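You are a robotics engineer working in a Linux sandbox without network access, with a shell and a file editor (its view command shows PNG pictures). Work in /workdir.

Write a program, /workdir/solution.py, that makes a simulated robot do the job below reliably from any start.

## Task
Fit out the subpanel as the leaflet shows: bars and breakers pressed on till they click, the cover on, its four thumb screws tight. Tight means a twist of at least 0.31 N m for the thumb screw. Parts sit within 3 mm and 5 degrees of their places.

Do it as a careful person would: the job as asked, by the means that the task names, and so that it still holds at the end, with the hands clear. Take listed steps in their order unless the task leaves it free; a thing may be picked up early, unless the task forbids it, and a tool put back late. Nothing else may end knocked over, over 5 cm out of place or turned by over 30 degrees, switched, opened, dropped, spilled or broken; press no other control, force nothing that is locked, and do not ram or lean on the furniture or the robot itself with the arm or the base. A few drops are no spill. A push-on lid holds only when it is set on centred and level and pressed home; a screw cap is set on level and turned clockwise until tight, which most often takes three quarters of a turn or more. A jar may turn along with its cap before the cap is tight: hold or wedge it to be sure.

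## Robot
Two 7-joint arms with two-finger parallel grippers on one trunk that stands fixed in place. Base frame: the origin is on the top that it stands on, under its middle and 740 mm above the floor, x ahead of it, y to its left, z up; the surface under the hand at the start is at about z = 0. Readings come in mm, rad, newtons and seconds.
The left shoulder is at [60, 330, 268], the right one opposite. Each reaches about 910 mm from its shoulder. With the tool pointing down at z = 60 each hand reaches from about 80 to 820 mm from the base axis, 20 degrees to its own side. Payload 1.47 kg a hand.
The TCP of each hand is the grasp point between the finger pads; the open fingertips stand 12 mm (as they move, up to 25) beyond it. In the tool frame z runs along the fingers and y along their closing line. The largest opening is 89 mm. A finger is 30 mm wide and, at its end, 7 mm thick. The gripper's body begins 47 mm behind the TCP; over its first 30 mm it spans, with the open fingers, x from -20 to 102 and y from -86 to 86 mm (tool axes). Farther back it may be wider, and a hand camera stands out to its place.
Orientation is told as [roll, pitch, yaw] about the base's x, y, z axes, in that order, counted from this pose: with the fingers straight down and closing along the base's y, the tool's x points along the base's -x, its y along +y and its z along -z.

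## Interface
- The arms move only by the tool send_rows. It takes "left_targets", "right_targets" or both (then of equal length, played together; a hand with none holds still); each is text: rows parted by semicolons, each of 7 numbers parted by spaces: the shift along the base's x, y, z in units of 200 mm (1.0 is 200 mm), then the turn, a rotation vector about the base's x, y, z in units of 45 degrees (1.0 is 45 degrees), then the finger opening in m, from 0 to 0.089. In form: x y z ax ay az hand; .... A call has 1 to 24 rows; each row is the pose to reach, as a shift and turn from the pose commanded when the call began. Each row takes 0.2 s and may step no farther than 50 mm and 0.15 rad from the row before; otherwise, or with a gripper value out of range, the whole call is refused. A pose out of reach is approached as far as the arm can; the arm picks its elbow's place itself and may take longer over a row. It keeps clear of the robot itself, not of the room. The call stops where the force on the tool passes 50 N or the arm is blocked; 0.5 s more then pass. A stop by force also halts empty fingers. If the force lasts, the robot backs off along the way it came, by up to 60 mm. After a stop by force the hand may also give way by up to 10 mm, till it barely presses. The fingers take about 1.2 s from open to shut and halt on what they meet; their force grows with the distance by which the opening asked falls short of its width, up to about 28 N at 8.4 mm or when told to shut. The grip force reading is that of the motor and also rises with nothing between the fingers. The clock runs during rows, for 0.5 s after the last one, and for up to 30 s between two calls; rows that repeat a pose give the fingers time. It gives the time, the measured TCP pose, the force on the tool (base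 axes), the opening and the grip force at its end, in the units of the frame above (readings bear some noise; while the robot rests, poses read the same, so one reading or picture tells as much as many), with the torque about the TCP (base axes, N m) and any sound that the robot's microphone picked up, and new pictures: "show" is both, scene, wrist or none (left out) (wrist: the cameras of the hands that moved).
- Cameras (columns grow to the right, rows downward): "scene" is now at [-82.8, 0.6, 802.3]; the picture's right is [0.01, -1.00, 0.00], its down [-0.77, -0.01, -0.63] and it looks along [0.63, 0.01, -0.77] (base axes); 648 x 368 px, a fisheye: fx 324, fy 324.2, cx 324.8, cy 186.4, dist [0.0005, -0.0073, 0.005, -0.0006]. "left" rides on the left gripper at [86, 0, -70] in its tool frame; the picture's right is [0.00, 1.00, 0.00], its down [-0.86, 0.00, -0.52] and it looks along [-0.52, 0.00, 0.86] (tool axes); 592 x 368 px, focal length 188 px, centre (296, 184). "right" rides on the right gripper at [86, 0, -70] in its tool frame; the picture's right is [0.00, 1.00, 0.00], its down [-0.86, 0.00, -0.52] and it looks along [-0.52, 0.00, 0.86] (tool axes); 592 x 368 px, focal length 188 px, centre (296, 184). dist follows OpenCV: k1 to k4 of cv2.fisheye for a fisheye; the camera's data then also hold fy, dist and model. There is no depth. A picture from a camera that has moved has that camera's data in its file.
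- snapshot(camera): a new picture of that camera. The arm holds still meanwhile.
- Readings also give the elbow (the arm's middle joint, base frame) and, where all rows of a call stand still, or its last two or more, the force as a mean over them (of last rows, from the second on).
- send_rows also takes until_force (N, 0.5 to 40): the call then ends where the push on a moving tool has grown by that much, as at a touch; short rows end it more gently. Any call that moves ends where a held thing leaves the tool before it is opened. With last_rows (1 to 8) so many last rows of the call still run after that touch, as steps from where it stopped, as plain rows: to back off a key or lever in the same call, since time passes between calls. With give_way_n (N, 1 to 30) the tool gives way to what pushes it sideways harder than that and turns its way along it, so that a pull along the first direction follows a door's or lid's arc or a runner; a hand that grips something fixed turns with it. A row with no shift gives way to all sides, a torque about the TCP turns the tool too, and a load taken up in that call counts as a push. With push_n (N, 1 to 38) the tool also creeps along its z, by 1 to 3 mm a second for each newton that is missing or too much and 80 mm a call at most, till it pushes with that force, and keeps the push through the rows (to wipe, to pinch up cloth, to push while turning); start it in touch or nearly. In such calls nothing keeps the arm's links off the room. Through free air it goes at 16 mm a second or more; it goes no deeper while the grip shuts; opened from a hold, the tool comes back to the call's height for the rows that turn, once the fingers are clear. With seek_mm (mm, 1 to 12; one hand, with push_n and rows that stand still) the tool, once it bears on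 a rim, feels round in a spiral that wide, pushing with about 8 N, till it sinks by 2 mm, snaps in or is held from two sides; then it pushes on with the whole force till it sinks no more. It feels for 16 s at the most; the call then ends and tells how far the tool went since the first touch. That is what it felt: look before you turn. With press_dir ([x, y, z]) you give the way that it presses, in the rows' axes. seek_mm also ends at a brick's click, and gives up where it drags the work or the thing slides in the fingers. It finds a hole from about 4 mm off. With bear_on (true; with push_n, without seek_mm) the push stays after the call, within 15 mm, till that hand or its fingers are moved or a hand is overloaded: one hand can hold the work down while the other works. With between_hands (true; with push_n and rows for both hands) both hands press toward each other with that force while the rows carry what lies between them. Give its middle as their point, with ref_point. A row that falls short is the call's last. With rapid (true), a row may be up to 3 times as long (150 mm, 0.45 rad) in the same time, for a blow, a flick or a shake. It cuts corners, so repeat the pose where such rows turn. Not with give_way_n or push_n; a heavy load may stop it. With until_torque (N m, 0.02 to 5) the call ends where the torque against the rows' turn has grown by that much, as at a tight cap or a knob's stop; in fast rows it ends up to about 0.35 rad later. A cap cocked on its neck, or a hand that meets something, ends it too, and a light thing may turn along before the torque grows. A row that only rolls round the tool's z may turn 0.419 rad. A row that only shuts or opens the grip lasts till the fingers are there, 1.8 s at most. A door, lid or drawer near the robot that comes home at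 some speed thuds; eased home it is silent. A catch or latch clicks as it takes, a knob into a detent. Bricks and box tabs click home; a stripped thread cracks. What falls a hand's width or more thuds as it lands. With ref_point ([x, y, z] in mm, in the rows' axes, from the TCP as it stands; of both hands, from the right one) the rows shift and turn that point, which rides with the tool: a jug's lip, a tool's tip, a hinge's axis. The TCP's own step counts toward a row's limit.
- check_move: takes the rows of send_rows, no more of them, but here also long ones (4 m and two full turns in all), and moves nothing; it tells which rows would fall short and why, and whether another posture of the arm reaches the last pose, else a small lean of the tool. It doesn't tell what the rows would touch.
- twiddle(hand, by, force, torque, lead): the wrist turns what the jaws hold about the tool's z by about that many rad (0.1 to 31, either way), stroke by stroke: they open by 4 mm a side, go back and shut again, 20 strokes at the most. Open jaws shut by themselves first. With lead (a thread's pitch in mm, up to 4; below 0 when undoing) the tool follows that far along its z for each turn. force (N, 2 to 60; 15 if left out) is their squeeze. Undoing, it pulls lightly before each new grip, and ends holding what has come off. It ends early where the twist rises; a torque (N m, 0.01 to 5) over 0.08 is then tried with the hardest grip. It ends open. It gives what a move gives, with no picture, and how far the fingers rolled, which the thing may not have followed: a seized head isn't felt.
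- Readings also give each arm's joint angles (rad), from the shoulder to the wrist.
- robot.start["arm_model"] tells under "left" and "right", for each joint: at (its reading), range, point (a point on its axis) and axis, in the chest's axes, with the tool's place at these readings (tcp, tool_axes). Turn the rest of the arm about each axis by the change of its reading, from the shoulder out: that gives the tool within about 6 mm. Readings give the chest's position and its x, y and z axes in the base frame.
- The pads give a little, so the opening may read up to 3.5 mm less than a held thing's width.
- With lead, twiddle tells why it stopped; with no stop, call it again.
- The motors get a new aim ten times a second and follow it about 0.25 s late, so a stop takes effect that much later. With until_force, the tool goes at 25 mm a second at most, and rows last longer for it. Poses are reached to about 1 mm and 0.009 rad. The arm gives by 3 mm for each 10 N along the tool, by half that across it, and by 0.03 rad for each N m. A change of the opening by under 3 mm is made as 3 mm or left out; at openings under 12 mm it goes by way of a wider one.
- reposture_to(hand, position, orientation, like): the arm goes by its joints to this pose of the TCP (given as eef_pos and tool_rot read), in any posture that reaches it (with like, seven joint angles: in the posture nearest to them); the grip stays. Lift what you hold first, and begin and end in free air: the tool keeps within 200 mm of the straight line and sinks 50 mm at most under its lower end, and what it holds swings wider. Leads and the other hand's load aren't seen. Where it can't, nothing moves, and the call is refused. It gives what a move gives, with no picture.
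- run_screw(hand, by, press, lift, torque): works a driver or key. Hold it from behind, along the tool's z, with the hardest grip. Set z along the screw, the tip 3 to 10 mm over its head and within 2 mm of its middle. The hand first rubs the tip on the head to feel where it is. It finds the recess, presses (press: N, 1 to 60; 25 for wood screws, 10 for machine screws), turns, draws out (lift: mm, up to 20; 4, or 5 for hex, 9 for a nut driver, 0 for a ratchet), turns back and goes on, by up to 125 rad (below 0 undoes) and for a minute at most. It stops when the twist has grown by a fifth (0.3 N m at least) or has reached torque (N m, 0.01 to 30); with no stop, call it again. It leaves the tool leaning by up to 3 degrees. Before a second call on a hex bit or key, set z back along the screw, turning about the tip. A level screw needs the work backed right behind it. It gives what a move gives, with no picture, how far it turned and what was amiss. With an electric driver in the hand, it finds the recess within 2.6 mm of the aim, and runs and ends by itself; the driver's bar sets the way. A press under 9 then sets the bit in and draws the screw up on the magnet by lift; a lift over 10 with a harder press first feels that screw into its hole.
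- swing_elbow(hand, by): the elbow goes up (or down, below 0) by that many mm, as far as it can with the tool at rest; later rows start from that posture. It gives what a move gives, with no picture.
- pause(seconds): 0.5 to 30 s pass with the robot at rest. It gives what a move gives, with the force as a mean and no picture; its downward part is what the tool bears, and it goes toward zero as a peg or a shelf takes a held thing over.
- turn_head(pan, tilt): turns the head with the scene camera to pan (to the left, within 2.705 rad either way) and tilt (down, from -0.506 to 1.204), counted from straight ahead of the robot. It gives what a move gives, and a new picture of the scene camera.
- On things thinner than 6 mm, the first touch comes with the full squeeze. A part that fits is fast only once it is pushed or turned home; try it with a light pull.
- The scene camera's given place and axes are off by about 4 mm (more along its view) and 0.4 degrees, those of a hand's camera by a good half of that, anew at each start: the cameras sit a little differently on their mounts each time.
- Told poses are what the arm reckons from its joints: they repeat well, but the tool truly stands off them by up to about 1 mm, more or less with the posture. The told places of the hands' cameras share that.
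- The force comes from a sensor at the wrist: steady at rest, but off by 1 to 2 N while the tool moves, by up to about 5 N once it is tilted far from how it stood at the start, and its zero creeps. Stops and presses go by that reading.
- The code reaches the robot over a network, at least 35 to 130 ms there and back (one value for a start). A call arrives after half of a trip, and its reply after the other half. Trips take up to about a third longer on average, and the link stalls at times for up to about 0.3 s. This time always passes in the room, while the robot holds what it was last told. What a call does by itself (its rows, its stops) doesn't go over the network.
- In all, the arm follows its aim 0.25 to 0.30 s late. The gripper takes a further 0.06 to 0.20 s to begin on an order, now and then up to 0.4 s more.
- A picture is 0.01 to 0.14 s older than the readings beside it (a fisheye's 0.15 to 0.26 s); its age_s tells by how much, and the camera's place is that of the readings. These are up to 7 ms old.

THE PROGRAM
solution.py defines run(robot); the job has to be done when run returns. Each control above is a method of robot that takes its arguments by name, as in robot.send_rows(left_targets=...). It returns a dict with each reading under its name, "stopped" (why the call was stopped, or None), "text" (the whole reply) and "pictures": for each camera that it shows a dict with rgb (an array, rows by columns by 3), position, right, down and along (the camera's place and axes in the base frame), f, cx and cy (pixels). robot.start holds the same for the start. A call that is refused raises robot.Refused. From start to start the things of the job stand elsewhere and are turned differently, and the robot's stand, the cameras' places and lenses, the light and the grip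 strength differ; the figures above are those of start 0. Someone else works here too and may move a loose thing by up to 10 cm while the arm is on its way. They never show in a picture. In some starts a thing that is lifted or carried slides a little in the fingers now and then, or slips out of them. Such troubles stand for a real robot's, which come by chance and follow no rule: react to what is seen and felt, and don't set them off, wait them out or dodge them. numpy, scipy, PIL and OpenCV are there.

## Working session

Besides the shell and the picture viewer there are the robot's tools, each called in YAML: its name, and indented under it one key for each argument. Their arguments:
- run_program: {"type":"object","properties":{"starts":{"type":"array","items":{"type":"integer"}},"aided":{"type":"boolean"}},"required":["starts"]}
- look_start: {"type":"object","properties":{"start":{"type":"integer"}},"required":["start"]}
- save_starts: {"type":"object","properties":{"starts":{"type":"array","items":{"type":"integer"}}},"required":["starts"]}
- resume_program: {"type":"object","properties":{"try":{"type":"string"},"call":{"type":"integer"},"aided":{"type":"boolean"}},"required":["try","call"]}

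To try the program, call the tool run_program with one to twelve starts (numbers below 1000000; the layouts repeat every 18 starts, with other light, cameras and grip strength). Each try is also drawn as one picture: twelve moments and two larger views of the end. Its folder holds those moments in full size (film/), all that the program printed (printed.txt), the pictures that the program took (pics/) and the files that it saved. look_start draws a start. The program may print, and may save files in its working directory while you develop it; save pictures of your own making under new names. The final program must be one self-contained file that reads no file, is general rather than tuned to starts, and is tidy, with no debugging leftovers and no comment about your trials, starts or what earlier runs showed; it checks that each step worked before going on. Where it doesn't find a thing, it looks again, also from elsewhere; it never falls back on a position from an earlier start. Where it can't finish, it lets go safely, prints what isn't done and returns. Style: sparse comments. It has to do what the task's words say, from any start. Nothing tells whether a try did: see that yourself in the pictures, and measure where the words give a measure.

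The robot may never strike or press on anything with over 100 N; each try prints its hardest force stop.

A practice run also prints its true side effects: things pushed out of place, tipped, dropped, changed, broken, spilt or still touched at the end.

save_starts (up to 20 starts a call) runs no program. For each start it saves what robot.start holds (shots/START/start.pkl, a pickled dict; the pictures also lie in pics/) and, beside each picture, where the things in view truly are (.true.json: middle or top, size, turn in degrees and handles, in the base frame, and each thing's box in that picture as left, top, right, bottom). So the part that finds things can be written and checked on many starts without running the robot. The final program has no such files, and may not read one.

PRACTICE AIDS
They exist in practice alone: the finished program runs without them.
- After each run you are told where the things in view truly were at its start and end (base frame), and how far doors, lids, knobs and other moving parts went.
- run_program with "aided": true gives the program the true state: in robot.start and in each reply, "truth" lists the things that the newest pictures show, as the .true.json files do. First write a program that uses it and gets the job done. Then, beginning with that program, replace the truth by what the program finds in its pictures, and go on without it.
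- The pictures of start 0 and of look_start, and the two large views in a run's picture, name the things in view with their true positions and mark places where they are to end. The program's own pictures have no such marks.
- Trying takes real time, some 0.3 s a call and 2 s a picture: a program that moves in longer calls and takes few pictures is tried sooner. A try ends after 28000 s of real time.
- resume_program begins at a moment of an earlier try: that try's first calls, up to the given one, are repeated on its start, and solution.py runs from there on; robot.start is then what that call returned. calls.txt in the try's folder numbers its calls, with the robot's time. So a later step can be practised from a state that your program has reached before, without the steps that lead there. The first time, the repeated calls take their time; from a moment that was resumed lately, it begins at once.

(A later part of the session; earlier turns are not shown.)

```bash
cd /workdir && cat src/a_geom.py src/b_shape.py src/c_models.py
```

```text
"""Fits out the subpanel: bars, breakers, cover and thumb screws, in the leaflet's order."""
import itertools
from contextlib import suppress
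from copy import copy
from functools import cache, cached_property, partial
from typing import NamedTuple

import cv2
import numpy as np
from scipy.spatial.transform import Rotation

X, Y, Z = np.eye(3)
DEG = np.pi / 180


# ---------------------------------------------------------------- frames (4x4, mm)

def frame(at=(0, 0, 0), turn=None):
    T = np.eye(4)
    T[:3, 3] = at
    if turn is not None:
        T[:3, :3] = Rotation.from_rotvec(np.array(turn, float)).as_matrix()
    return T


def shift(x=0.0, y=0.0, z=0.0):
    return frame((x, y, z))


def spin(axis, degrees):
    return frame(turn=np.asarray(axis, float) * degrees * DEG)


def inv(T):
    out = np.eye(4)
    out[:3, :3] = T[:3, :3].T
    out[:3, 3] = -T[:3, :3].T @ T[:3, 3]
    return out


def apply(T, points):
    return np.asarray(points, float) @ T[:3, :3].T + T[:3, 3]


def unit(v):
    v = np.asarray(v, float)
    return v / np.maximum(np.linalg.norm(v, axis=-1, keepdims=True), 1e-9)


def norm(v):
    return float(np.linalg.norm(v))


def rotvec(T):
    return Rotation.from_matrix(T[:3, :3]).as_rotvec()


def heading(v):
    return np.arctan2(v[1], v[0]) / DEG


def angle(u, v):
    return np.arccos(np.clip(unit(u) @ unit(v), -1, 1)) / DEG


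def wrap(degrees, period=360):
    return (degrees + period / 2) % period - period / 2


def about(T, point, turn):
    """T turned by the frame `turn` about a point of the room."""
    return frame(point) @ turn @ frame(-np.asarray(point, float)) @ T


def axes(at, y, z):
    T = frame(at)
    z = unit(z)
    y = unit(y - z * (y @ z))
    T[:3, :3] = np.column_stack([np.cross(y, z), y, z])
    return T


def pointing_down(at, yaw=0.0):
    return frame(at) @ spin(Z, yaw) @ spin(Y, 180)


def tip_reach(opening):
    """How far the fingertips stand beyond the TCP."""
    return float(np.interp(opening, [0, 12, 25, 44, 60, 75, 89], [24.4, 25.2, 25.3, 23.9, 21.2, 17.3, 12.3]))


def ramp(x, low, high):
    return np.clip((x - low) / (high - low), 0, 1)


def dot(a, b):
    return (a * b).sum(-1)


def corners(low, high):
    return np.array(list(itertools.product(*zip(low, high))), float)


def surface(low, high, step):
    """Points on the faces of a block."""
    lines = [np.linspace(a, b, int(np.ceil((b - a) / step)) + 1) for a, b in zip(low, high)]
    grid = np.stack(np.meshgrid(*lines), -1).reshape(-1, 3)
    return grid[((grid == low) | (grid == high)).any(1)]


# ---------------------------------------------------------------- shapes

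class Shape:
    """Convex solids and drawn lines, with points along their edges."""

    def __init__(self, step=3.0):
        self.step = step
        self.solids = []
        self.hulls = []
        self.balls = np.zeros((0, 4))
        self.rows = np.zeros((0, 17))

    def line(self, a, b, one=Z, other=Z, sharp=True, dark=(0, 0, 0), weight=1.0):
        """An edge between two faces; `dark` points to its darker side, where that is known."""
        a, b = np.array(a, float), np.array(b, float)
        n = max(1, int(norm(b - a) / self.step + 0.37))
        points = a + (np.arange(n)[:, None] + 0.5) / n * (b - a)
        rest = np.concatenate([unit(b - a), one, other, dark, [sharp, weight]])
        self.rows = np.vstack([self.rows, np.hstack([points, np.tile(rest, (n, 1))])])

    def hole(self, x, y, z, radius, sides=12, weight=1.0, normal=Z):
        ring = np.column_stack([circle(x, y, radius / np.cos(np.pi / sides), sides), np.full(sides, z)])
        for a, b in zip(ring, np.roll(ring, -1, 0)):
            self.line(a, b, normal, normal, dark=unit([x, y, z] - (a + b) / 2), weight=weight)

    def prism(self, outline, z0, z1, smooth=False, place=np.eye(4), edges="top side foot", weight=1.0):
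        outline = np.array(outline, float)
        low = apply(place, np.column_stack([outline, np.full(len(outline), z0)]))
        high = apply(place, np.column_stack([outline, np.full(len(outline), z1)]))
        up = place[:3, 2]
        sides = unit(np.cross(np.roll(low, -1, 0) - low, up))
        normals = np.vstack([sides, up, -up])
        self.solids.append((normals, (normals * np.vstack([low, high[:1], low[:1]])).sum(1)))
        self.hulls.append(np.vstack([low, high]))
        middle = self.hulls[-1].mean(0)
        self.balls = np.vstack([self.balls, [*middle, np.linalg.norm(self.hulls[-1] - middle, axis=1).max()]])
        for i, side in enumerate(sides):
            j = (i + 1) % len(sides)
            if "top" in edges:
                self.line(high[i], high[j], side, up, weight=weight)
            if "foot" in edges:
                self.line(low[i], low[j], side, -up, weight=weight)
            if "side" in edges:
                self.line(low[j], high[j], side, sides[j], sharp=not smooth, weight=weight)

    def block(self, low, high, **more):
        (x0, y0, z0), (x1, y1, z1) = low, high
        self.prism([(x0, y0), (x1, y0), (x1, y1), (x0, y1)], z0, z1, **more)

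    def rod(self, x, y, radius, z0, z1, sides=16, **more):
        self.prism(circle(x, y, radius * (1 + (np.pi / sides) ** 2 / 3), sides), z0, z1, smooth=True, **more)

    def holds(self, points, margin=0.0):
        return np.any([(points @ normals.T < offsets + margin).all(1) for normals, offsets in self.solids], 0)

    def hides(self, eye, points, margin=0.0):
        """Which points lie behind or inside a solid, seen from `eye`; all in the shape's frame."""
        hidden = np.zeros(len(points), bool)
        far = np.linalg.norm(eye - points, axis=1)
        rays = (eye - points) / far[:, None]
        to_eye = eye - self.balls[:, :3]
        passing = (to_eye ** 2).sum(1) - (rays @ to_eye.T) ** 2 < (self.balls[:, 3] + margin) ** 2
        for k in np.flatnonzero(passing.any(0)):
            (normals, offsets), some = self.solids[k], passing[:, k]
            rate = rays[some] @ normals.T
            t = (offsets + margin - points[some] @ normals.T) / np.where(rate == 0, 1e-12, rate)
            hidden[some] |= np.where(rate < 0, t, 0).max(1).clip(0) < np.minimum(np.where(rate >= 0, t, 1e9).min(1), far[some])
        return hidden

    def seen(self, eye):
        """The edge points that show from `eye`."""
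        rays = unit(eye - self.rows[:, :3])
        one, other = (rays * self.rows[:, 6:9]).sum(1), (rays * self.rows[:, 9:12]).sum(1)
        shown = (one * other < 0) | ((one > 0.05) & (other > 0.05) & (self.rows[:, 15] > 0))
        index = np.flatnonzero(shown)
        return index[~self.hides(eye, self.rows[index, :3] + 0.3 * rays[index], -0.15)]

    @cached_property
    def points(self):
        return np.vstack(self.hulls)

    def middle(self, T):
        return apply(T, (self.points.min(0) + self.points.max(0)) / 2)


def circle(x, y, radius, sides):
    a = np.arange(sides) * 2 * np.pi / sides
    return np.column_stack([x + radius * np.cos(a), y + radius * np.sin(a)])



def resting(shape, turn):
    """The shape turned that way and standing on z = 0."""
    return shift(z=-apply(turn, shape.points)[:, 2].min()) @ turn

# ---------------------------------------------------------------- the kit

BOARD_TOP = 18.0
BOARD_HALF = np.array([163.0, 128.0])
BOARD_HOLES = [(90.0, y) for y in (-90.0, -30.0, 30.0, 90.0)]
BOX_TOP = 55.4
BOX_HALF = np.array([100.0, 165.0])
SCREW_HOLES = [(83.0, -148.0), (-83.0, -148.0), (83.0, 148.0), (-83.0, 148.0)]
SLOT_PITCH = 25.4
SLOT_FLOOR = 12.4
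BREAKER_SEAT = 14.2
BAR_SEAT = 29.6
BAR_TOP = 12.1
SCREW_REST = 51.0
BAR_PLACES = {"silver": (-72.0, 45.0), "copper": (74.0, -45.0)}
BREAKER_TOP = 55.6
SHANK = 11.0
COVER_THICK = 2.5
HANDLE = np.array([61.5, 45.5, 35.0])

# The leaflet's steps 3 to 5: colour and slot number (the double breaker spans slots 1 and 2).
BREAKER_STEPS = [("white", 7), ("white", 4), ("green", 1.5),
                 ("red", 3), ("red", 5), ("red", 9),
                 ("blue", 6), ("blue", 8), ("blue", 10)]


def dark_outline(shape, first):
    """Marks the edges from row `first` on as the outline of something dark."""
    rows = shape.rows[first:]
    rows[:, 12:15] = -unit(rows[:, 6:9] + rows[:, 9:12])
    rows[:, 15] = 0


def box_shape(rim):
    s = Shape(4)
    for x, y in SCREW_HOLES:
        s.hole(x, y, BOX_TOP, 2.75, weight=2)
        a, b = np.sign([x, y])
        s.block(*np.sort([(69 * a, 134 * b, 4), (97 * a, 162 * b, BOX_TOP)], 0), edges="")
        if rim:
            s.line((69 * a, 134 * b, BOX_TOP), (69 * a, 160 * b, BOX_TOP))
            s.line((69 * a, 134 * b, BOX_TOP), (95 * a, 134 * b, BOX_TOP))
    for a in (1, -1):
        s.block(*np.sort([(97 * a, -162, 0), (99.7 * a, 162, BOX_TOP)], 0), edges="")
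        s.block(*np.sort([(-97, 162 * a, 0), (97, 164.6 * a, BOX_TOP)], 0), edges="")
        if rim:
            s.line((99.7 * a, -160, BOX_TOP), (99.7 * a, 160, BOX_TOP), a * X, Z, sharp=False, weight=0.3)
            s.line((-95, 164.6 * a, BOX_TOP), (95, 164.6 * a, BOX_TOP), a * Y, Z, sharp=False, weight=0.3)
    first = len(s.rows)
    for (x, y), end in itertools.product(BAR_PLACES.values(), (-36, 36)):
        s.rod(x, y + end, 6.7, 4.4, BAR_SEAT)
    s.block((-40.7, -130.7, 4.4), (40.7, 130.7, SLOT_FLOOR), edges="foot", weight=0.5)
    for a in (1, -1):
        s.block(*np.sort([(38.5 * a, -130.7, SLOT_FLOOR), (40.7 * a, 130.7, 20)], 0), edges="")
        s.line((40.7 * a, -130, 20), (40.7 * a, 130, 20), a * X, Z, weight=0.5)
        s.line((-38, 130.7 * a, SLOT_FLOOR), (38, 130.7 * a, SLOT_FLOOR), a * Y, Z, weight=0.5)
    dark_outline(s, first)
    return s


def breaker_shape(wide):
    s = Shape(2.5)
    s.block((-36.5, -10.2 - wide, 0), (36.5, 10.2 + wide, 11), edges="side foot")
    s.block((-36.6, -12.2 - wide, 11), (36.6, 12.2 + wide, 39.8), edges="top side foot")
    dark_outline(s, 0)
    s.block((-21.8, -12.2 - wide, 39.8), (21.8, 12.2 + wide, BREAKER_TOP), weight=1.5)
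    first = len(s.rows)
    s.block((2.4, -5.6 - wide, BREAKER_TOP), (8.6, 5.6 + wide, 64.5), weight=1.5)
    dark_outline(s, first)
    return s


def bar_shape(holes=True):
    s = Shape(2.5)
    s.block((-5.9, -45.8, 0), (5.9, 45.8, 11.6))
    if not holes:
        return s
    for y in (-36, 36):
        s.hole(0, y, 11.6, 2.7, 8)
        s.hole(0, y, 0, 2.7, 8, normal=-Z)
    for y in np.arange(-27, 28, 9):
        first = len(s.rows)
        s.hole(0, y, 12.1, 2.95, 8, weight=0.5)
        s.rows[first:, 12:15] = 0
    return s


def screw_shape():
    s = Shape(2.5)
    s.rod(0, 0, 12.55, 15.7, 26.8, sides=24)
    s.rod(0, 0, 11.0, 26.8, 28.2, sides=24, edges="top")
    s.rod(0, 0, 5.8, 11, 15.7, edges="side foot")
    dark_outline(s, 0)
    s.rod(0, 0, 2.5, 0, 11, sides=10, edges="side foot")
    return s


def cover_shape():
    s = Shape(6)
    for low, high in (((-100, -165), (-23, 165)), ((23, -165), (100, 165)), ((-23, -165), (23, -128)), ((-23, 128), (23, 165))):
        s.block((*low, 0), (*high, COVER_THICK), edges="")
    for x, y in ((100, 165), (23, 128)):
        ring = [(x, y, COVER_THICK), (-x, y, COVER_THICK), (-x, -y, COVER_THICK), (x, -y, COVER_THICK)]
        for i in range(4):
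            s.line(ring[i - 1], ring[i])
    first = len(s.rows)
    for x, y in SCREW_HOLES:
        s.hole(x, y, COVER_THICK, 3.1)
    s.rows[first:, 12:15] = 0
    for a in (1, -1):
        s.rod(0, 0, 4, -HANDLE[1], HANDLE[1], place=shift(a * HANDLE[0], 0, HANDLE[2]) @ spin(X, 90), edges="", sides=8)
        for b in (1, -1):
            s.rod(a * HANDLE[0], b * HANDLE[1], 4, COVER_THICK, HANDLE[2], edges="", sides=8)
    return s


def board_shape():
    s = Shape(8)
    s.block((*-BOARD_HALF, 0), (*BOARD_HALF, BOARD_TOP - 0.3), edges="top")
    for x, y in BOARD_HOLES:
        s.hole(x, y, BOARD_TOP - 0.3, 2.8, 8)
    return s


def hole_shape():
    s = Shape(1.5)
    s.hole(0, 0, BOX_TOP + COVER_THICK - SCREW_REST, 2.9)
    return s


COVER_HOLE = hole_shape()
BOX_MARKS, BOX, COVER, BOARD, BARE_BAR = box_shape(False), box_shape(True), cover_shape(), board_shape(), bar_shape(False)
COLOURS = ("green", "red", "blue", "white")
SHAPES = {colour: breaker_shape(12.6 if colour == "green" else 0.0) for colour in COLOURS}
SHAPES |= {metal: bar_shape() for metal in BAR_PLACES} | {"screw": screw_shape()}



def stand_height(x):
    """The leaflet's stand rises toward the robot; nothing is planned under this slope."""
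    return np.clip((340 - x) * 1.2, 0, 280)
```

```bash
cd /workdir && cat src/d_view.py src/e_find.py
```

```text
# ---------------------------------------------------------------- pictures

LENS_DOUBT = np.array([3, 3, 5, 0.008, 0.008, 0.008, 0.012, 0.02, 1.5, 1.5])


class View:
    """A hand camera's picture, with that camera's errors (place, axes, focal length, bulge, centre) and colour gains."""

    def __init__(self, picture, tool, opening, lens, gain):
        self.rgb = np.ascontiguousarray(picture["rgb"])
        self.img = cv2.GaussianBlur(self.rgb.astype(np.float32), (0, 0), 0.6)
        self.vivid = (2 * self.img - self.img.mean(2, keepdims=True))
        self.told = axes(picture["position"], np.array(picture["down"], float), picture["along"])
        self.f = picture["f"]
        self.centre = np.array([picture["cx"], picture["cy"]]) - 0.5
        self.size = self.rgb.shape[:2]
        self.tool, self.opening, self.lens, self.gain = tool, opening, lens, gain
        self.free = self.beside_gripper()

    def camera(self, lens=None):
        lens = self.lens if lens is None else lens
        return self.told @ frame(lens[:3], lens[3:6])

    @property
    def eye(self):
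        return self.camera()[:3, 3]

    def from_tool(self):
        """The same picture, with the tool's frame as the room."""
        view = copy(self)
        view.told, view.tool = inv(self.tool) @ self.told, np.eye(4)
        return view

    def project(self, points, lens=None):
        lens = self.lens if lens is None else lens
        q = apply(inv(self.camera(lens)), points)
        flat = q[..., :2] / np.maximum(q[..., 2:], 5.0)
        bulge = 1 + lens[6] + lens[7] * np.minimum((flat ** 2).sum(-1, keepdims=True), 4)
        return self.centre + lens[8:10] + self.f * flat * bulge

    def rays(self, pixels):
        seen = (np.asarray(pixels, float) - self.centre - self.lens[8:10]) / self.f
        flat = seen
        for _ in range(4):
            flat = seen / (1 + self.lens[6] + self.lens[7] * (flat ** 2).sum(-1, keepdims=True))
        return unit(np.concatenate([flat, np.ones_like(flat[..., :1])], -1) @ self.camera()[:3, :3].T)

    def on_level(self, pixels, z):
        rays = self.rays(pixels)
        return self.eye + rays * ((z - self.eye[2]) / np.minimum(rays[..., 2:], -0.05))

    def beside_gripper(self):
        free = np.ones(self.size, np.uint8)
        tip, half = tip_reach(self.opening), self.opening / 2
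        pad = corners((-16, half - 1, tip - 60), (16, half + 6, tip + 1))
        back = corners((-12, half, tip - 60), (12, half + 13, tip - 4))
        link = np.vstack([corners((-16, half, tip - 62), (16, half + 21, tip - 42)),
                          corners((-16, 10, -60), (16, 72 + half / 3, -46))])
        for part, side in itertools.product((pad, back, link), (1, -1)):
            outline = self.project(apply(self.tool, part * [1, side, 1]))
            cv2.fillConvexPoly(free, cv2.convexHull(np.round(outline).astype(np.int32)), 0)
        free[305:] = 0
        free[:2] = free[:, :2] = free[:, -2:] = 0
        return free

    def at(self, image, pixels):
        p = np.asarray(pixels, np.float32)
        flat = p.reshape(-1, 2)
        rows = -(-len(flat) // 1000)
        grid = np.resize(flat, (max(rows, 1), 1000, 2)) if len(flat) else np.zeros((1, 1, 2), np.float32)
        values = cv2.remap(image, grid, None, cv2.INTER_LINEAR, borderMode=cv2.BORDER_CONSTANT)
        return values.reshape((-1,) + image.shape[2:])[:len(flat)].reshape(p.shape[:-1] + image.shape[2:])

    def shows(self, points):
        return self.at(self.free, self.project(points)) > 0

    def colours(self, points):
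        return self.at(self.img, self.project(points)) * self.gain

    def outline(self, shape, T, others):
        """The shape's edge points that show here: indices, pixels, directions, normals and the darker side."""
        index = shape.seen(apply(inv(T), self.eye))
        points = apply(T, shape.rows[index, :3])
        keep = self.shows(points)
        for other, place in others:
            back = inv(place)
            keep[keep] = ~other.hides(apply(back, self.eye), apply(back, points[keep]), -0.5)
        index, points = index[keep], points[keep]
        pixels, ahead, dark = self.project(points + 0.1 * np.array([0 * points, shape.rows[index, 3:6], shape.rows[index, 12:15]]) @ T[:3, :3].T)
        along = unit(ahead - pixels)
        normal = along[:, ::-1] * [1, -1]
        return index, pixels, along, normal, ((dark - pixels) * normal).sum(1)

    @cached_property
    def bank(self):
        """Edge strength by direction: sixteen ways toward the darker side, then the same for either side."""
        root = 40 * np.sqrt(self.vivid.clip(-100) + 200)
        gx, gy = (cv2.Sobel(root, cv2.CV_32F, *order, scale=1 / 8) for order in ((1, 0), (0, 1)))
        xx, xy, yy, sx, sy = (a.mean(2) for a in (gx * gx, gx * gy, gy * gy, gx, gy))
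        either, falling = [], []
        for a in np.arange(8) * np.pi / 8:
            c, s = np.float32([np.cos(a), np.sin(a)])
            power = (c * c * xx + 2 * c * s * xy + s * s * yy).clip(0)
            strength = ramp(np.sqrt(power), 2, 12) * (power / (xx + yy + 0.01)) ** 2
            either.append(strength - 0.7 * cv2.blur(strength, (9, 9)))
            falling.append(c * sx + s * sy < 0)
        signed = [np.where(down == way, e, np.minimum(e, 0)) for way in (True, False) for e, down in zip(either, falling)]
        return (np.array(signed + either + either) * 127).astype(np.int8)

    def edges(self, shape, T, reach, others=()):
        """Pairs the shape's edge points with the picture's edges: indices, pixels, normals, strengths."""
        index, pixels, along, normal, darker = self.outline(shape, T, others)
        steps = np.arange(-np.ceil(reach) - 1, np.ceil(reach) + 1.1, 0.5)
        line = pixels[:, None] + steps[:, None] * normal[:, None]
        profile = sum(self.at(self.vivid, line + k * along[:, None]) for k in (-1, 0, 1)) / 3
        change = (profile[:, 2:] - profile[:, :-2]) / np.sqrt(0.5 + (profile[:, 2:] + profile[:, :-2]).mean(2, keepdims=True) / 400)
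        strength = np.sqrt((change ** 2).mean(2))
        strength[change.sum(2) * darker[:, None] > 1e-6] *= 0.1
        a, b, c = strength[:, :-2], strength[:, 1:-1], strength[:, 2:]
        steps = steps[2:-2]
        merit = np.where((b >= a) & (b > c), b, 0) * np.exp(-0.5 * (steps / (0.7 * reach)) ** 2)
        k, n = merit.argmax(1), np.arange(len(index))
        a, b, c = a[n, k], b[n, k], c[n, k]
        offset = steps[k] + 0.25 * np.clip((a - c) / np.minimum(a - 2 * b + c, -1e-6), -1, 1)
        return index, pixels + offset[:, None] * normal, normal, np.where(merit[n, k] > 0, b, 0)


class Fit(NamedTuple):
    pose: np.ndarray
    match: float
    evidence: float


def align(shape, T, views, span, others=()):
    """Slides a shape over a level grid, `span` mm each way, to where most of its edges find an edge."""
    grid = np.arange(-span, span + 0.1, max(1.5, span / 10))
    slides = np.array(list(itertools.product(grid, grid)))
    total, count = np.zeros(len(slides)), 1e-6
    for view in views:
        index, pixels, _, normal, darker = view.outline(shape, T, others)
        way = normal * np.where(darker < 0, -1, 1)[:, None]
        layer = np.round(np.arctan2(way[:, 1], way[:, 0]) * 8 / np.pi).astype(int) % 16 + 16 * (abs(darker) < 1e-6)
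        points = apply(T, shape.rows[index, :3])
        moved = pixels + np.tensordot(slides, view.project(points + np.eye(2, 3)[:, None]) - pixels, 1)
        u, v = ((moved[..., k] + 0.5).astype(int).clip(0, view.size[1 - k] - 1) for k in (0, 1))
        total += view.bank[layer, v, u] @ shape.rows[index, 16] / 127
        count += shape.rows[index, 16].sum()
    return Fit(shift(*slides[total.argmax()]) @ T, total.max() / count, total.max() - 0.15 * count)


def free_pose(start, dofs):
    """Poses near `start`: shifts x, y, z along the room's axes and turns a, b, c about them, u, v, w about its own."""
    def pose(values):
        v = dict.fromkeys("xyzabcuvw", 0.0) | dict(zip(dofs, values))
        T = about(start, start[:3, 3], frame(turn=np.array([v["a"], v["b"], v["c"]]) / 40))
        return shift(v["x"], v["y"], v["z"]) @ T @ frame(turn=np.array([v["u"], v["v"], v["w"]]) / 40)
    return pose


def fit(shape, start, views, dofs="xyzabc", reaches=(5, 3, 2, 1.5, 1.5), others=(), lens=None, hold=0.05):
    """Moves a shape till its edges lie on the pictures' edges; `match` is the share of edges that then agree.

    With `lens`, the camera's errors are solved for as well, in place."""
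    pose = free_pose(start, dofs)
    n = len(dofs)
    x = np.zeros(n) if lens is None else np.concatenate([np.zeros(n), lens / LENS_DOUBT])
    stiffness = np.concatenate([np.ones(n) * hold, np.full(len(x) - n, 3.0)])

    def misses(x, pairs):
        T = pose(x[:n])
        errors = None if lens is None else x[n:] * LENS_DOUBT
        return np.concatenate([((view.project(apply(T, shape.rows[index, :3]), errors) - pixels) * normal).sum(1)
                               for view, (index, pixels, normal, _) in zip(views, pairs)])

    for reach in reaches:
        pairs = [view.edges(shape, pose(x[:n]), reach, others) for view in views]
        strength = np.concatenate([pair[3] for pair in pairs])
        if len(strength) < 8:
            return Fit(start, 0.0, 0.0)
        weight = np.concatenate([shape.rows[pair[0], 16] for pair in pairs])
        trust = weight * np.clip((strength - 2) / 12, 0, 1)
        r = misses(x, pairs)
        if len(x):
            J = np.column_stack([(misses(x + d, pairs) - r) / 0.01 for d in 0.01 * np.eye(len(x))])
            dx = np.zeros(len(x))
            for scale in (0.6, 0.4, 0.3):
                w = trust / (1 + ((r + J @ dx) / (scale * reach)) ** 2) ** 2
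                dx = -np.linalg.solve(J.T @ (J * w[:, None]) + np.diag(stiffness), J.T @ (w * r) + stiffness * x)
            x, r = x + dx, r + J @ dx
        if lens is not None:
            lens[:] = x[n:] * LENS_DOUBT
    match = float((trust * np.exp(-0.5 * (r / 0.7) ** 2)).sum() / weight.sum())
    return Fit(pose(x[:n]), match, (match - 0.4) * weight.sum())



# ---------------------------------------------------------------- finding things

def chroma(rgb):
    rgb = rgb + 8
    return np.log(rgb[..., 0] / rgb[..., 1]), np.log(rgb[..., 2] / rgb[..., 1]), rgb.mean(-1)


def tone(rgb, name):
    """How well colours fit a material, from 0 to 1."""
    red, blue, light = chroma(rgb)
    plain = ramp(red, -0.09, -0.02) * ramp(red, 0.35, 0.25) * ramp(blue, -0.24, -0.14) * ramp(blue, 0.25, 0.15)
    return {"plain": lambda: plain,
            "grey": lambda: plain * ramp(light, 80, 120) * ramp(red - blue, 0.27, 0.18),
            "white": lambda: plain * ramp(light, 130, 180) * ramp(red - blue, 0.2, 0.1),
            "black": lambda: np.maximum(plain * ramp(light, 135, 90), ramp(light, 45, 30)),
            "wood": lambda: ramp(red, -0.04, 0.02) * ramp(red, 0.35, 0.25) * ramp(red - blue, 0.16, 0.26) * ramp(light, 60, 90),
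            "mat": lambda: ramp(red, 0.0, -0.06) * ramp(blue, 0.0, -0.08),
            "red": lambda: ramp(red, 0.3, 0.6) * ramp(blue, -0.4, -0.28),
            "green": lambda: ramp(red, -0.22, -0.45) * ramp(blue, 0, -0.15),
            "blue": lambda: ramp(blue, 0.15, 0.35),
            "copper": lambda: ramp(red - blue, 0.2, 0.6)}[name]().astype(np.float32)


def shade(shape, T, views, solid, name):
    """How well one solid of a shape shows that material."""
    hull = shape.hulls[solid]
    points = apply(T, np.vstack([hull.mean(0) + k * (hull - hull.mean(0)) for k in (0.25, 0.5, 0.75)]))
    values = np.concatenate([tone(view.colours(points), name)[view.shows(points)] for view in views])
    return float(values.mean()) if len(values) else 0.0


class Plan:
    """A picture laid flat on one level, with the things already known blanked out."""

    def __init__(self, view, level, step, known=(), in_box=False):
        self.step = step
        half = int(1.3 * (view.eye[2] - level) / step)
        grid = np.arange(-half, half + 1) * step
        self.points = np.dstack([*np.meshgrid(grid + view.eye[0], grid + view.eye[1]), np.full((len(grid),) * 2, level)])
        free = view.free.copy()
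        for shape, T in known:
            for hull in [] if shape is BOARD else [shape.points] if shape is BOX and not in_box else shape.hulls:
                outline = view.project(apply(T, hull)).clip(-2000, 2000)
                cv2.fillConvexPoly(free, cv2.convexHull(np.round(outline).astype(np.int32)), 0)
        self.shown = view.shows(self.points).astype(np.float32)
        self.open = (view.at(free, view.project(self.points)) > 0) & (self.points[..., 0] > 320) & (self.points[..., 0] < 790)
        self.rgb = view.colours(self.points).astype(np.float32)

    def tones(self, *names):
        return np.dstack([tone(self.rgb, name) * self.shown for name in names])

    def mean(self, image, size):
        return cv2.blur(image, tuple(int(v / self.step / 2) * 2 + 1 for v in size), borderType=cv2.BORDER_CONSTANT)

    def ring(self, image, inner, outer):
        a, b = np.prod(inner), np.prod(outer)
        return (self.mean(image, outer) * b - self.mean(image, inner) * a) / (b - a)

    def peaks(self, layers, measure, yaws, apart, least, most):
        """The best places and yaws for `measure`, which rates a pattern lying along x at each place."""
        n = len(layers)
        best, turned = np.zeros((n, n), np.float32), np.zeros((n, n))
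        for yaw in yaws:
            turn = cv2.getRotationMatrix2D(((n - 1) / 2,) * 2, float(yaw), 1)
            score = measure(*cv2.split(cv2.warpAffine(layers, turn, (n, n))))
            score = cv2.warpAffine(score, turn, (n, n), flags=cv2.INTER_LINEAR | cv2.WARP_INVERSE_MAP)
            turned[score > best] = yaw
            best = np.maximum(best, score)
        best *= self.open
        found = []
        while len(found) < most and best.max() > least:
            row, column = np.unravel_index(best.argmax(), best.shape)
            found.append((float(best[row, column]), self.points[row, column], turned[row, column]))
            cv2.circle(best, (int(column), int(row)), int(apart / self.step), 0, -1)
        return found


def best_fit(shape, guesses, views, span, dofs, reaches=(4, 3, 2, 1.5, 1.5), others=(), keep=3, hold=0.05):
    rough = sorted((align(shape, T, views, span, others) for T in guesses), key=lambda f: -f.evidence)
    fine = [fit(shape, f.pose, views, dofs, reaches, others, hold=hold) for f in rough[:keep]]
    return max(fine, key=lambda f: f.evidence, default=Fit(np.eye(4), 0.0, 0.0))


def balance(view, box):
    """Sets a camera's colour gains so that the box's posts come out grey."""
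    posts = apply(box, [(x + a, y + b, BOX_TOP) for x, y in SCREW_HOLES for a in (-8, 8) for b in (-8, 8)])
    grey = np.median(view.colours(posts[view.shows(posts)]), 0)
    view.gain *= grey.mean() / grey


def find_box(view):
    """Looks for the dark slot block in its grey tray; the box's x points away from the copper stabs."""
    plan = Plan(view, 15, 3)
    red, blue, light = chroma(plan.rgb)
    layers = np.dstack([ramp(light, 100, 60), ramp(np.hypot(red, blue), 0.35, 0.2)]) * plan.shown[..., None]

    def measure(dark, dull):
        return plan.mean(dark, (70, 250)) - plan.ring(dark, (95, 275), (170, 300)) + plan.mean(dull, (190, 320)) - 1
    marks = plan.peaks(layers.astype(np.float32), measure, range(0, 180, 4), 100, 0.05, 3)
    guesses = [frame(at * [1, 1, 0]) @ spin(Z, yaw + more) for _, at, yaw in marks for more in range(-8, 9, 2)]
    found = best_fit(BOX, guesses, [view], 36, "xyc")
    if found.match < 0.5:
        return None
    stabs = np.array([(x, (n - 4.5) * SLOT_PITCH + y, 18) for n in range(10) for x in (-29, -25, -21) for y in (-2, 0, 2)])
    return max((found.pose, found.pose @ spin(Z, 180)), key=lambda T: tone(view.colours(apply(T, stabs)), "copper").sum())


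def find_cover(views, known, level=20, guesses=()):
    guesses = list(guesses)
    for view in views:
        plan = Plan(view, level, 3, known)

        def measure(grey):
            return (plan.ring(grey, (60, 270), (190, 320)) - 0.5 * plan.mean(grey, (36, 240))
                    - plan.ring(grey, (215, 345), (250, 380)))
        guesses += [frame(at) @ spin(Z, yaw) for _, at, yaw in plan.peaks(plan.tones("grey"), measure, range(0, 180, 3), 40, 0.2, 2)]
    found = best_fit(COVER, guesses, views, 15, "xyzabc", (10, 8, 6, 4, 3, 2, 1.5), known)
    return found.pose if found.match > 0.5 else None


def find_board(views, known):
    """The board, with its x toward the row of screw holes."""
    guesses = []
    for view in views:
        plan = Plan(view, BOARD_TOP, 3)

        def measure(wood, black):
            return plan.mean(wood + 0.7 * black, 2 * BOARD_HALF) - plan.ring(wood, 2 * BOARD_HALF + 8, 2 * BOARD_HALF + 45)
        for _, at, yaw in plan.peaks(plan.tones("wood", "black"), measure, range(-45, 46, 3), 20, 0.3, 3):
            guesses.append(frame(at * [1, 1, 0]) @ spin(Z, yaw))
    found = best_fit(BOARD, guesses, views, 20, "xyc", (8, 6, 4, 3, 2, 1.5), known)
    return found.pose if found.match > 0.45 else None


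def seeds(kind, view, known, in_box=False):
    """Places in a picture where a part of this kind may be: (score, point on the line of sight, yaw)."""
    if kind == "screw":
        plan = Plan(view, 22, 2, known, in_box)

        def measure(black):
            return plan.mean(black, (16, 16)) - 0.8 * plan.ring(black, (36, 36), (50, 50))
        return plan.peaks(plan.tones("black"), measure, [0], 22, 0.25, 8)
    if kind in BAR_PLACES:
        plan = Plan(view, 22, 2, known, in_box)
        vivid = 2 * plan.rgb - plan.rgb.mean(2, keepdims=True)
        metal = (1 - plan.tones("mat", "wood").max(2)) * ramp(plan.rgb.mean(2), 35, 60)

        def measure(*layers):
            image, metal, free = np.dstack(layers[:3]), layers[3], cv2.erode(layers[4], np.ones((3, 3)))
            gx, gy = (np.linalg.norm(cv2.Sobel(image, -1, *order), axis=2) for order in ((1, 0), (0, 1)))
            side = cv2.dilate(plan.mean(ramp(gy - 1.5 * gx, 15, 120) * free, (80, 2)), np.ones((3, 1)))
            end = cv2.dilate(plan.mean(ramp(gx - gy, 15, 120) * free, (2, 10)), np.ones((1, 9)))
            sides = np.minimum(np.roll(side, 4, 0), np.roll(side, -4, 0))
            ends = np.roll(end, 22, 1) + np.roll(end, -22, 1)
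            return sides * (0.3 + 0.35 * ends) * (0.2 + 0.8 * plan.mean(metal * free, (84, 10)))
        layers = np.dstack([vivid, metal, plan.open]).astype(np.float32)
        return plan.peaks(layers, measure, range(0, 180, 4), 25, 0.08, 4)
    plan = Plan(view, 68, 2, known, in_box)
    wide = 2 * SHAPES[kind].hulls[2][:, 1].max()

    def measure(colour, black):
        return (plan.mean(colour, (44, wide)) - plan.ring(colour, (56, wide + 12), (76, wide + 32))
                + 0.3 * plan.ring(black, (46, wide), (72, wide)) * (plan.mean(colour, (44, wide)) > 0.2))
    return plan.peaks(plan.tones(kind, "black"), measure, range(0, 180, 15), 30, 0.25, 5)


def rests_at(kind, view, point, yaw, levels, usual):
    """Resting poses of a part that would show at this point of a picture: the usual ones, or all of them."""
    shape, ray, level = SHAPES[kind], point - view.eye, np.eye(4)
    around = [spin(Z, yaw + a) for a in range(0, 360, 15)]
    if kind in BAR_PLACES:
        along = spin(Z, yaw)[:3, 0]
        poses = [shift(z=z) @ axes((0, 0, 0), along, Z) for z in levels]
        for rise in (-0.6, -0.4, -0.2, 0.2, 0.4, 0.6):
            y = unit(along + rise * ray / ray[2])
            poses.append(resting(shape, axes((0, 0, 0), y, Z - y * y[2])))
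        if not usual:
            poses = [shift(z=z) @ resting(shape, a @ spin(X, 90)) for a in around[:6] for z in levels]
    elif kind == "screw":
        turns = [level, spin(Y, 180)] + [a @ spin(Y, tilt) for a in around[::3] for tilt in (56, 90)]
        poses = [shift(z=z) @ resting(shape, turn) for turn in turns for z in levels]
        poses += [shift(z=z - SHANK) for z in levels if z > SHANK]
    else:
        rests = [level] if usual else [spin(X, 90), spin(X, -90), spin(Y, 90), spin(Y, -90)]
        poses = [shift(z=z) @ resting(shape, a @ rest) for a in around for rest in rests for z in levels]
    middle = shape.hulls[2 if kind in COLOURS else 0].mean(0)
    return [frame(view.eye + ray * (apply(T, middle)[2] - view.eye[2]) / ray[2] - apply(T, middle)) @ T for T in poses]


def squared_up(kind, T, levels):
    """The pose stood square on the nearest level, where it nearly is so."""
    shape = SHAPES[kind]
    k = abs(T[2, :3]).argmax()
    up = T[:3, k] * np.sign(T[2, k])
    if angle(up, Z) > 10 or (kind == "screw" and k != 2):
        return None
    T = about(T, shape.middle(T), frame(turn=unit(np.cross(up, Z)) * angle(up, Z) * DEG))
    sunk = [0, SHANK, BOX_TOP + COVER_THICK - SCREW_REST] if kind == "screw" and T[2, 2] > 0 else [0]
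    gaps = np.subtract.outer(levels, sunk).ravel() - apply(T, shape.points)[:, 2].min()
    gap = gaps[abs(gaps).argmin()]
    return shift(z=gap) @ T if abs(gap) < 3 else None


def settle(kind, poses, views, span, others, levels):
    """The best of these poses after fitting; the part is taken to tilt only where the pictures insist."""
    shape = SHAPES[kind]
    if kind in BAR_PLACES:
        found = best_fit(BARE_BAR, poses, views, span, "xyzcu", others=others, keep=4)
        middle = shape.middle(np.eye(4))
        rolls = [found.pose @ about(np.eye(4), middle, spin(Y, roll)) for roll in (0, 90, 180, 270)]
        found = max((fit(shape, T, views, "xyzabc", (2, 2, 1.5, 1.5), others) for T in rolls), key=lambda f: f.evidence)
    else:
        found = best_fit(shape, poses, views, span, "xyzc", others=others, keep=5, hold=(0.05, 0.05, 6 if kind == "screw" else 1, 0.05))
        if found.match < 0.3:
            return found
        tilted = fit(shape, found.pose, views, "xyzabc", (3, 2, 1.5, 1.5), others)
        found = tilted if tilted.match > found.match + (0.06 if kind == "screw" else 0.02) else found
    square = squared_up(kind, found.pose, levels)
    if square is None:
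        return found
    square = fit(shape, square, views, "xyc", (2, 2, 1.5, 1.5), others)
    return square if square.match > found.match - 0.1 else found


def plausible(kind, found, views, others):
    shape = SHAPES[kind]
    points = apply(found.pose, shape.points)
    core = apply(found.pose, shape.hulls[0].mean(0) + 0.6 * (shape.hulls[0] - shape.hulls[0].mean(0)))
    if found.match < (0.42 if kind == "screw" else 0.5) or not -5 < points[:, 2].min() < 90:
        return False
    if any(other.holds(apply(inv(T), core), -1).mean() > 0.2 for other, T in others):
        return False
    if kind in BAR_PLACES:
        copper, wood, mat = (shade(shape, found.pose, views, 0, name) for name in ("copper", "wood", "mat"))
        return wood + mat < 0.65 and (copper > 0.35) == (kind == "copper")
    if kind == "screw":
        return shade(shape, found.pose, views, 0, "black") > 0.5
    return shade(shape, found.pose, views, 2, kind) > 0.12 and shade(shape, found.pose, views, 1, "black") > 0.25


def nearby(known, point):
    return [(shape, T) for shape, T in known if norm((T[:3, 3] - point)[:2]) < 100 + abs(shape.points).max()]


def find_parts(kind, count, views, known, levels_at, guess=None, in_box=False):
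    """Up to `count` poses of loose parts of this kind; `guess` is a pose to try first."""
    shape, found = SHAPES[kind], []
    marks = sorted(((*seed, view) for view in views for seed in seeds(kind, view, known, in_box)), key=lambda seed: -seed[0])
    marks = marks[:6 + 4 * count]
    if guess is not None:
        marks.insert(0, (np.inf, apply(guess, shape.hulls[2 if kind in COLOURS else 0].mean(0)), heading(guess[:3, 1]), views[0]))
    for usual, (score, point, yaw, view) in itertools.product((True, False)[:1 + (kind != "screw")], marks):
        sure = [f.pose for f in found if f.match > 0.58]
        if len(sure) >= count:
            break
        if any(shape.hides(apply(inv(T), view.eye), apply(inv(T), [2 * point - view.eye]), 4)[0] for T in sure):
            continue
        near = sorted((v for v in views if v.shows(point)), key=lambda v: norm(v.eye - point))[:3]
        others, levels = nearby(known, point), levels_at(point)
        poses = rests_at(kind, view, point, yaw, levels, usual) + [guess] * (score == np.inf)
        best = settle(kind, poses, near, 9 if kind == "screw" else 16, others, levels) if near else Fit(np.eye(4), 0.0, 0.0)
        if plausible(kind, best, near, others):
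            rivals = [f for f in found if norm(shape.middle(f.pose) - shape.middle(best.pose)) < 22]
            if all(f.match < best.match for f in rivals):
                found = [f for f in found if all(f is not rival for rival in rivals)] + [best]
    return [f.pose for f in sorted(found, key=lambda f: -f.match)[:count]]


def in_hand(shape, grasp, view):
    """The tool's pose on a held part, as the picture shows it; the part can only slide or turn between the pads."""
    views, pinch = [view.from_tool()], (0, 0, tip_reach(view.opening) - 4)
    starts = [shift(x, 0, z) @ about(inv(grasp), pinch, spin(Y, turn))
              for x, z, turn in itertools.product((0, -6, 6), (0, 5), (0, -12, 12))]
    fits = [fit(shape, T, views, "xzb", (4, 3, 2, 1.5, 1.5), hold=(0.05, 2, 1)) for T in starts]
    best = max(fits, key=lambda f: f.match)
    best = fits[0] if fits[0].match > best.match - 0.08 else best
    return inv(best.pose) if best.match > 0.3 else grasp
```

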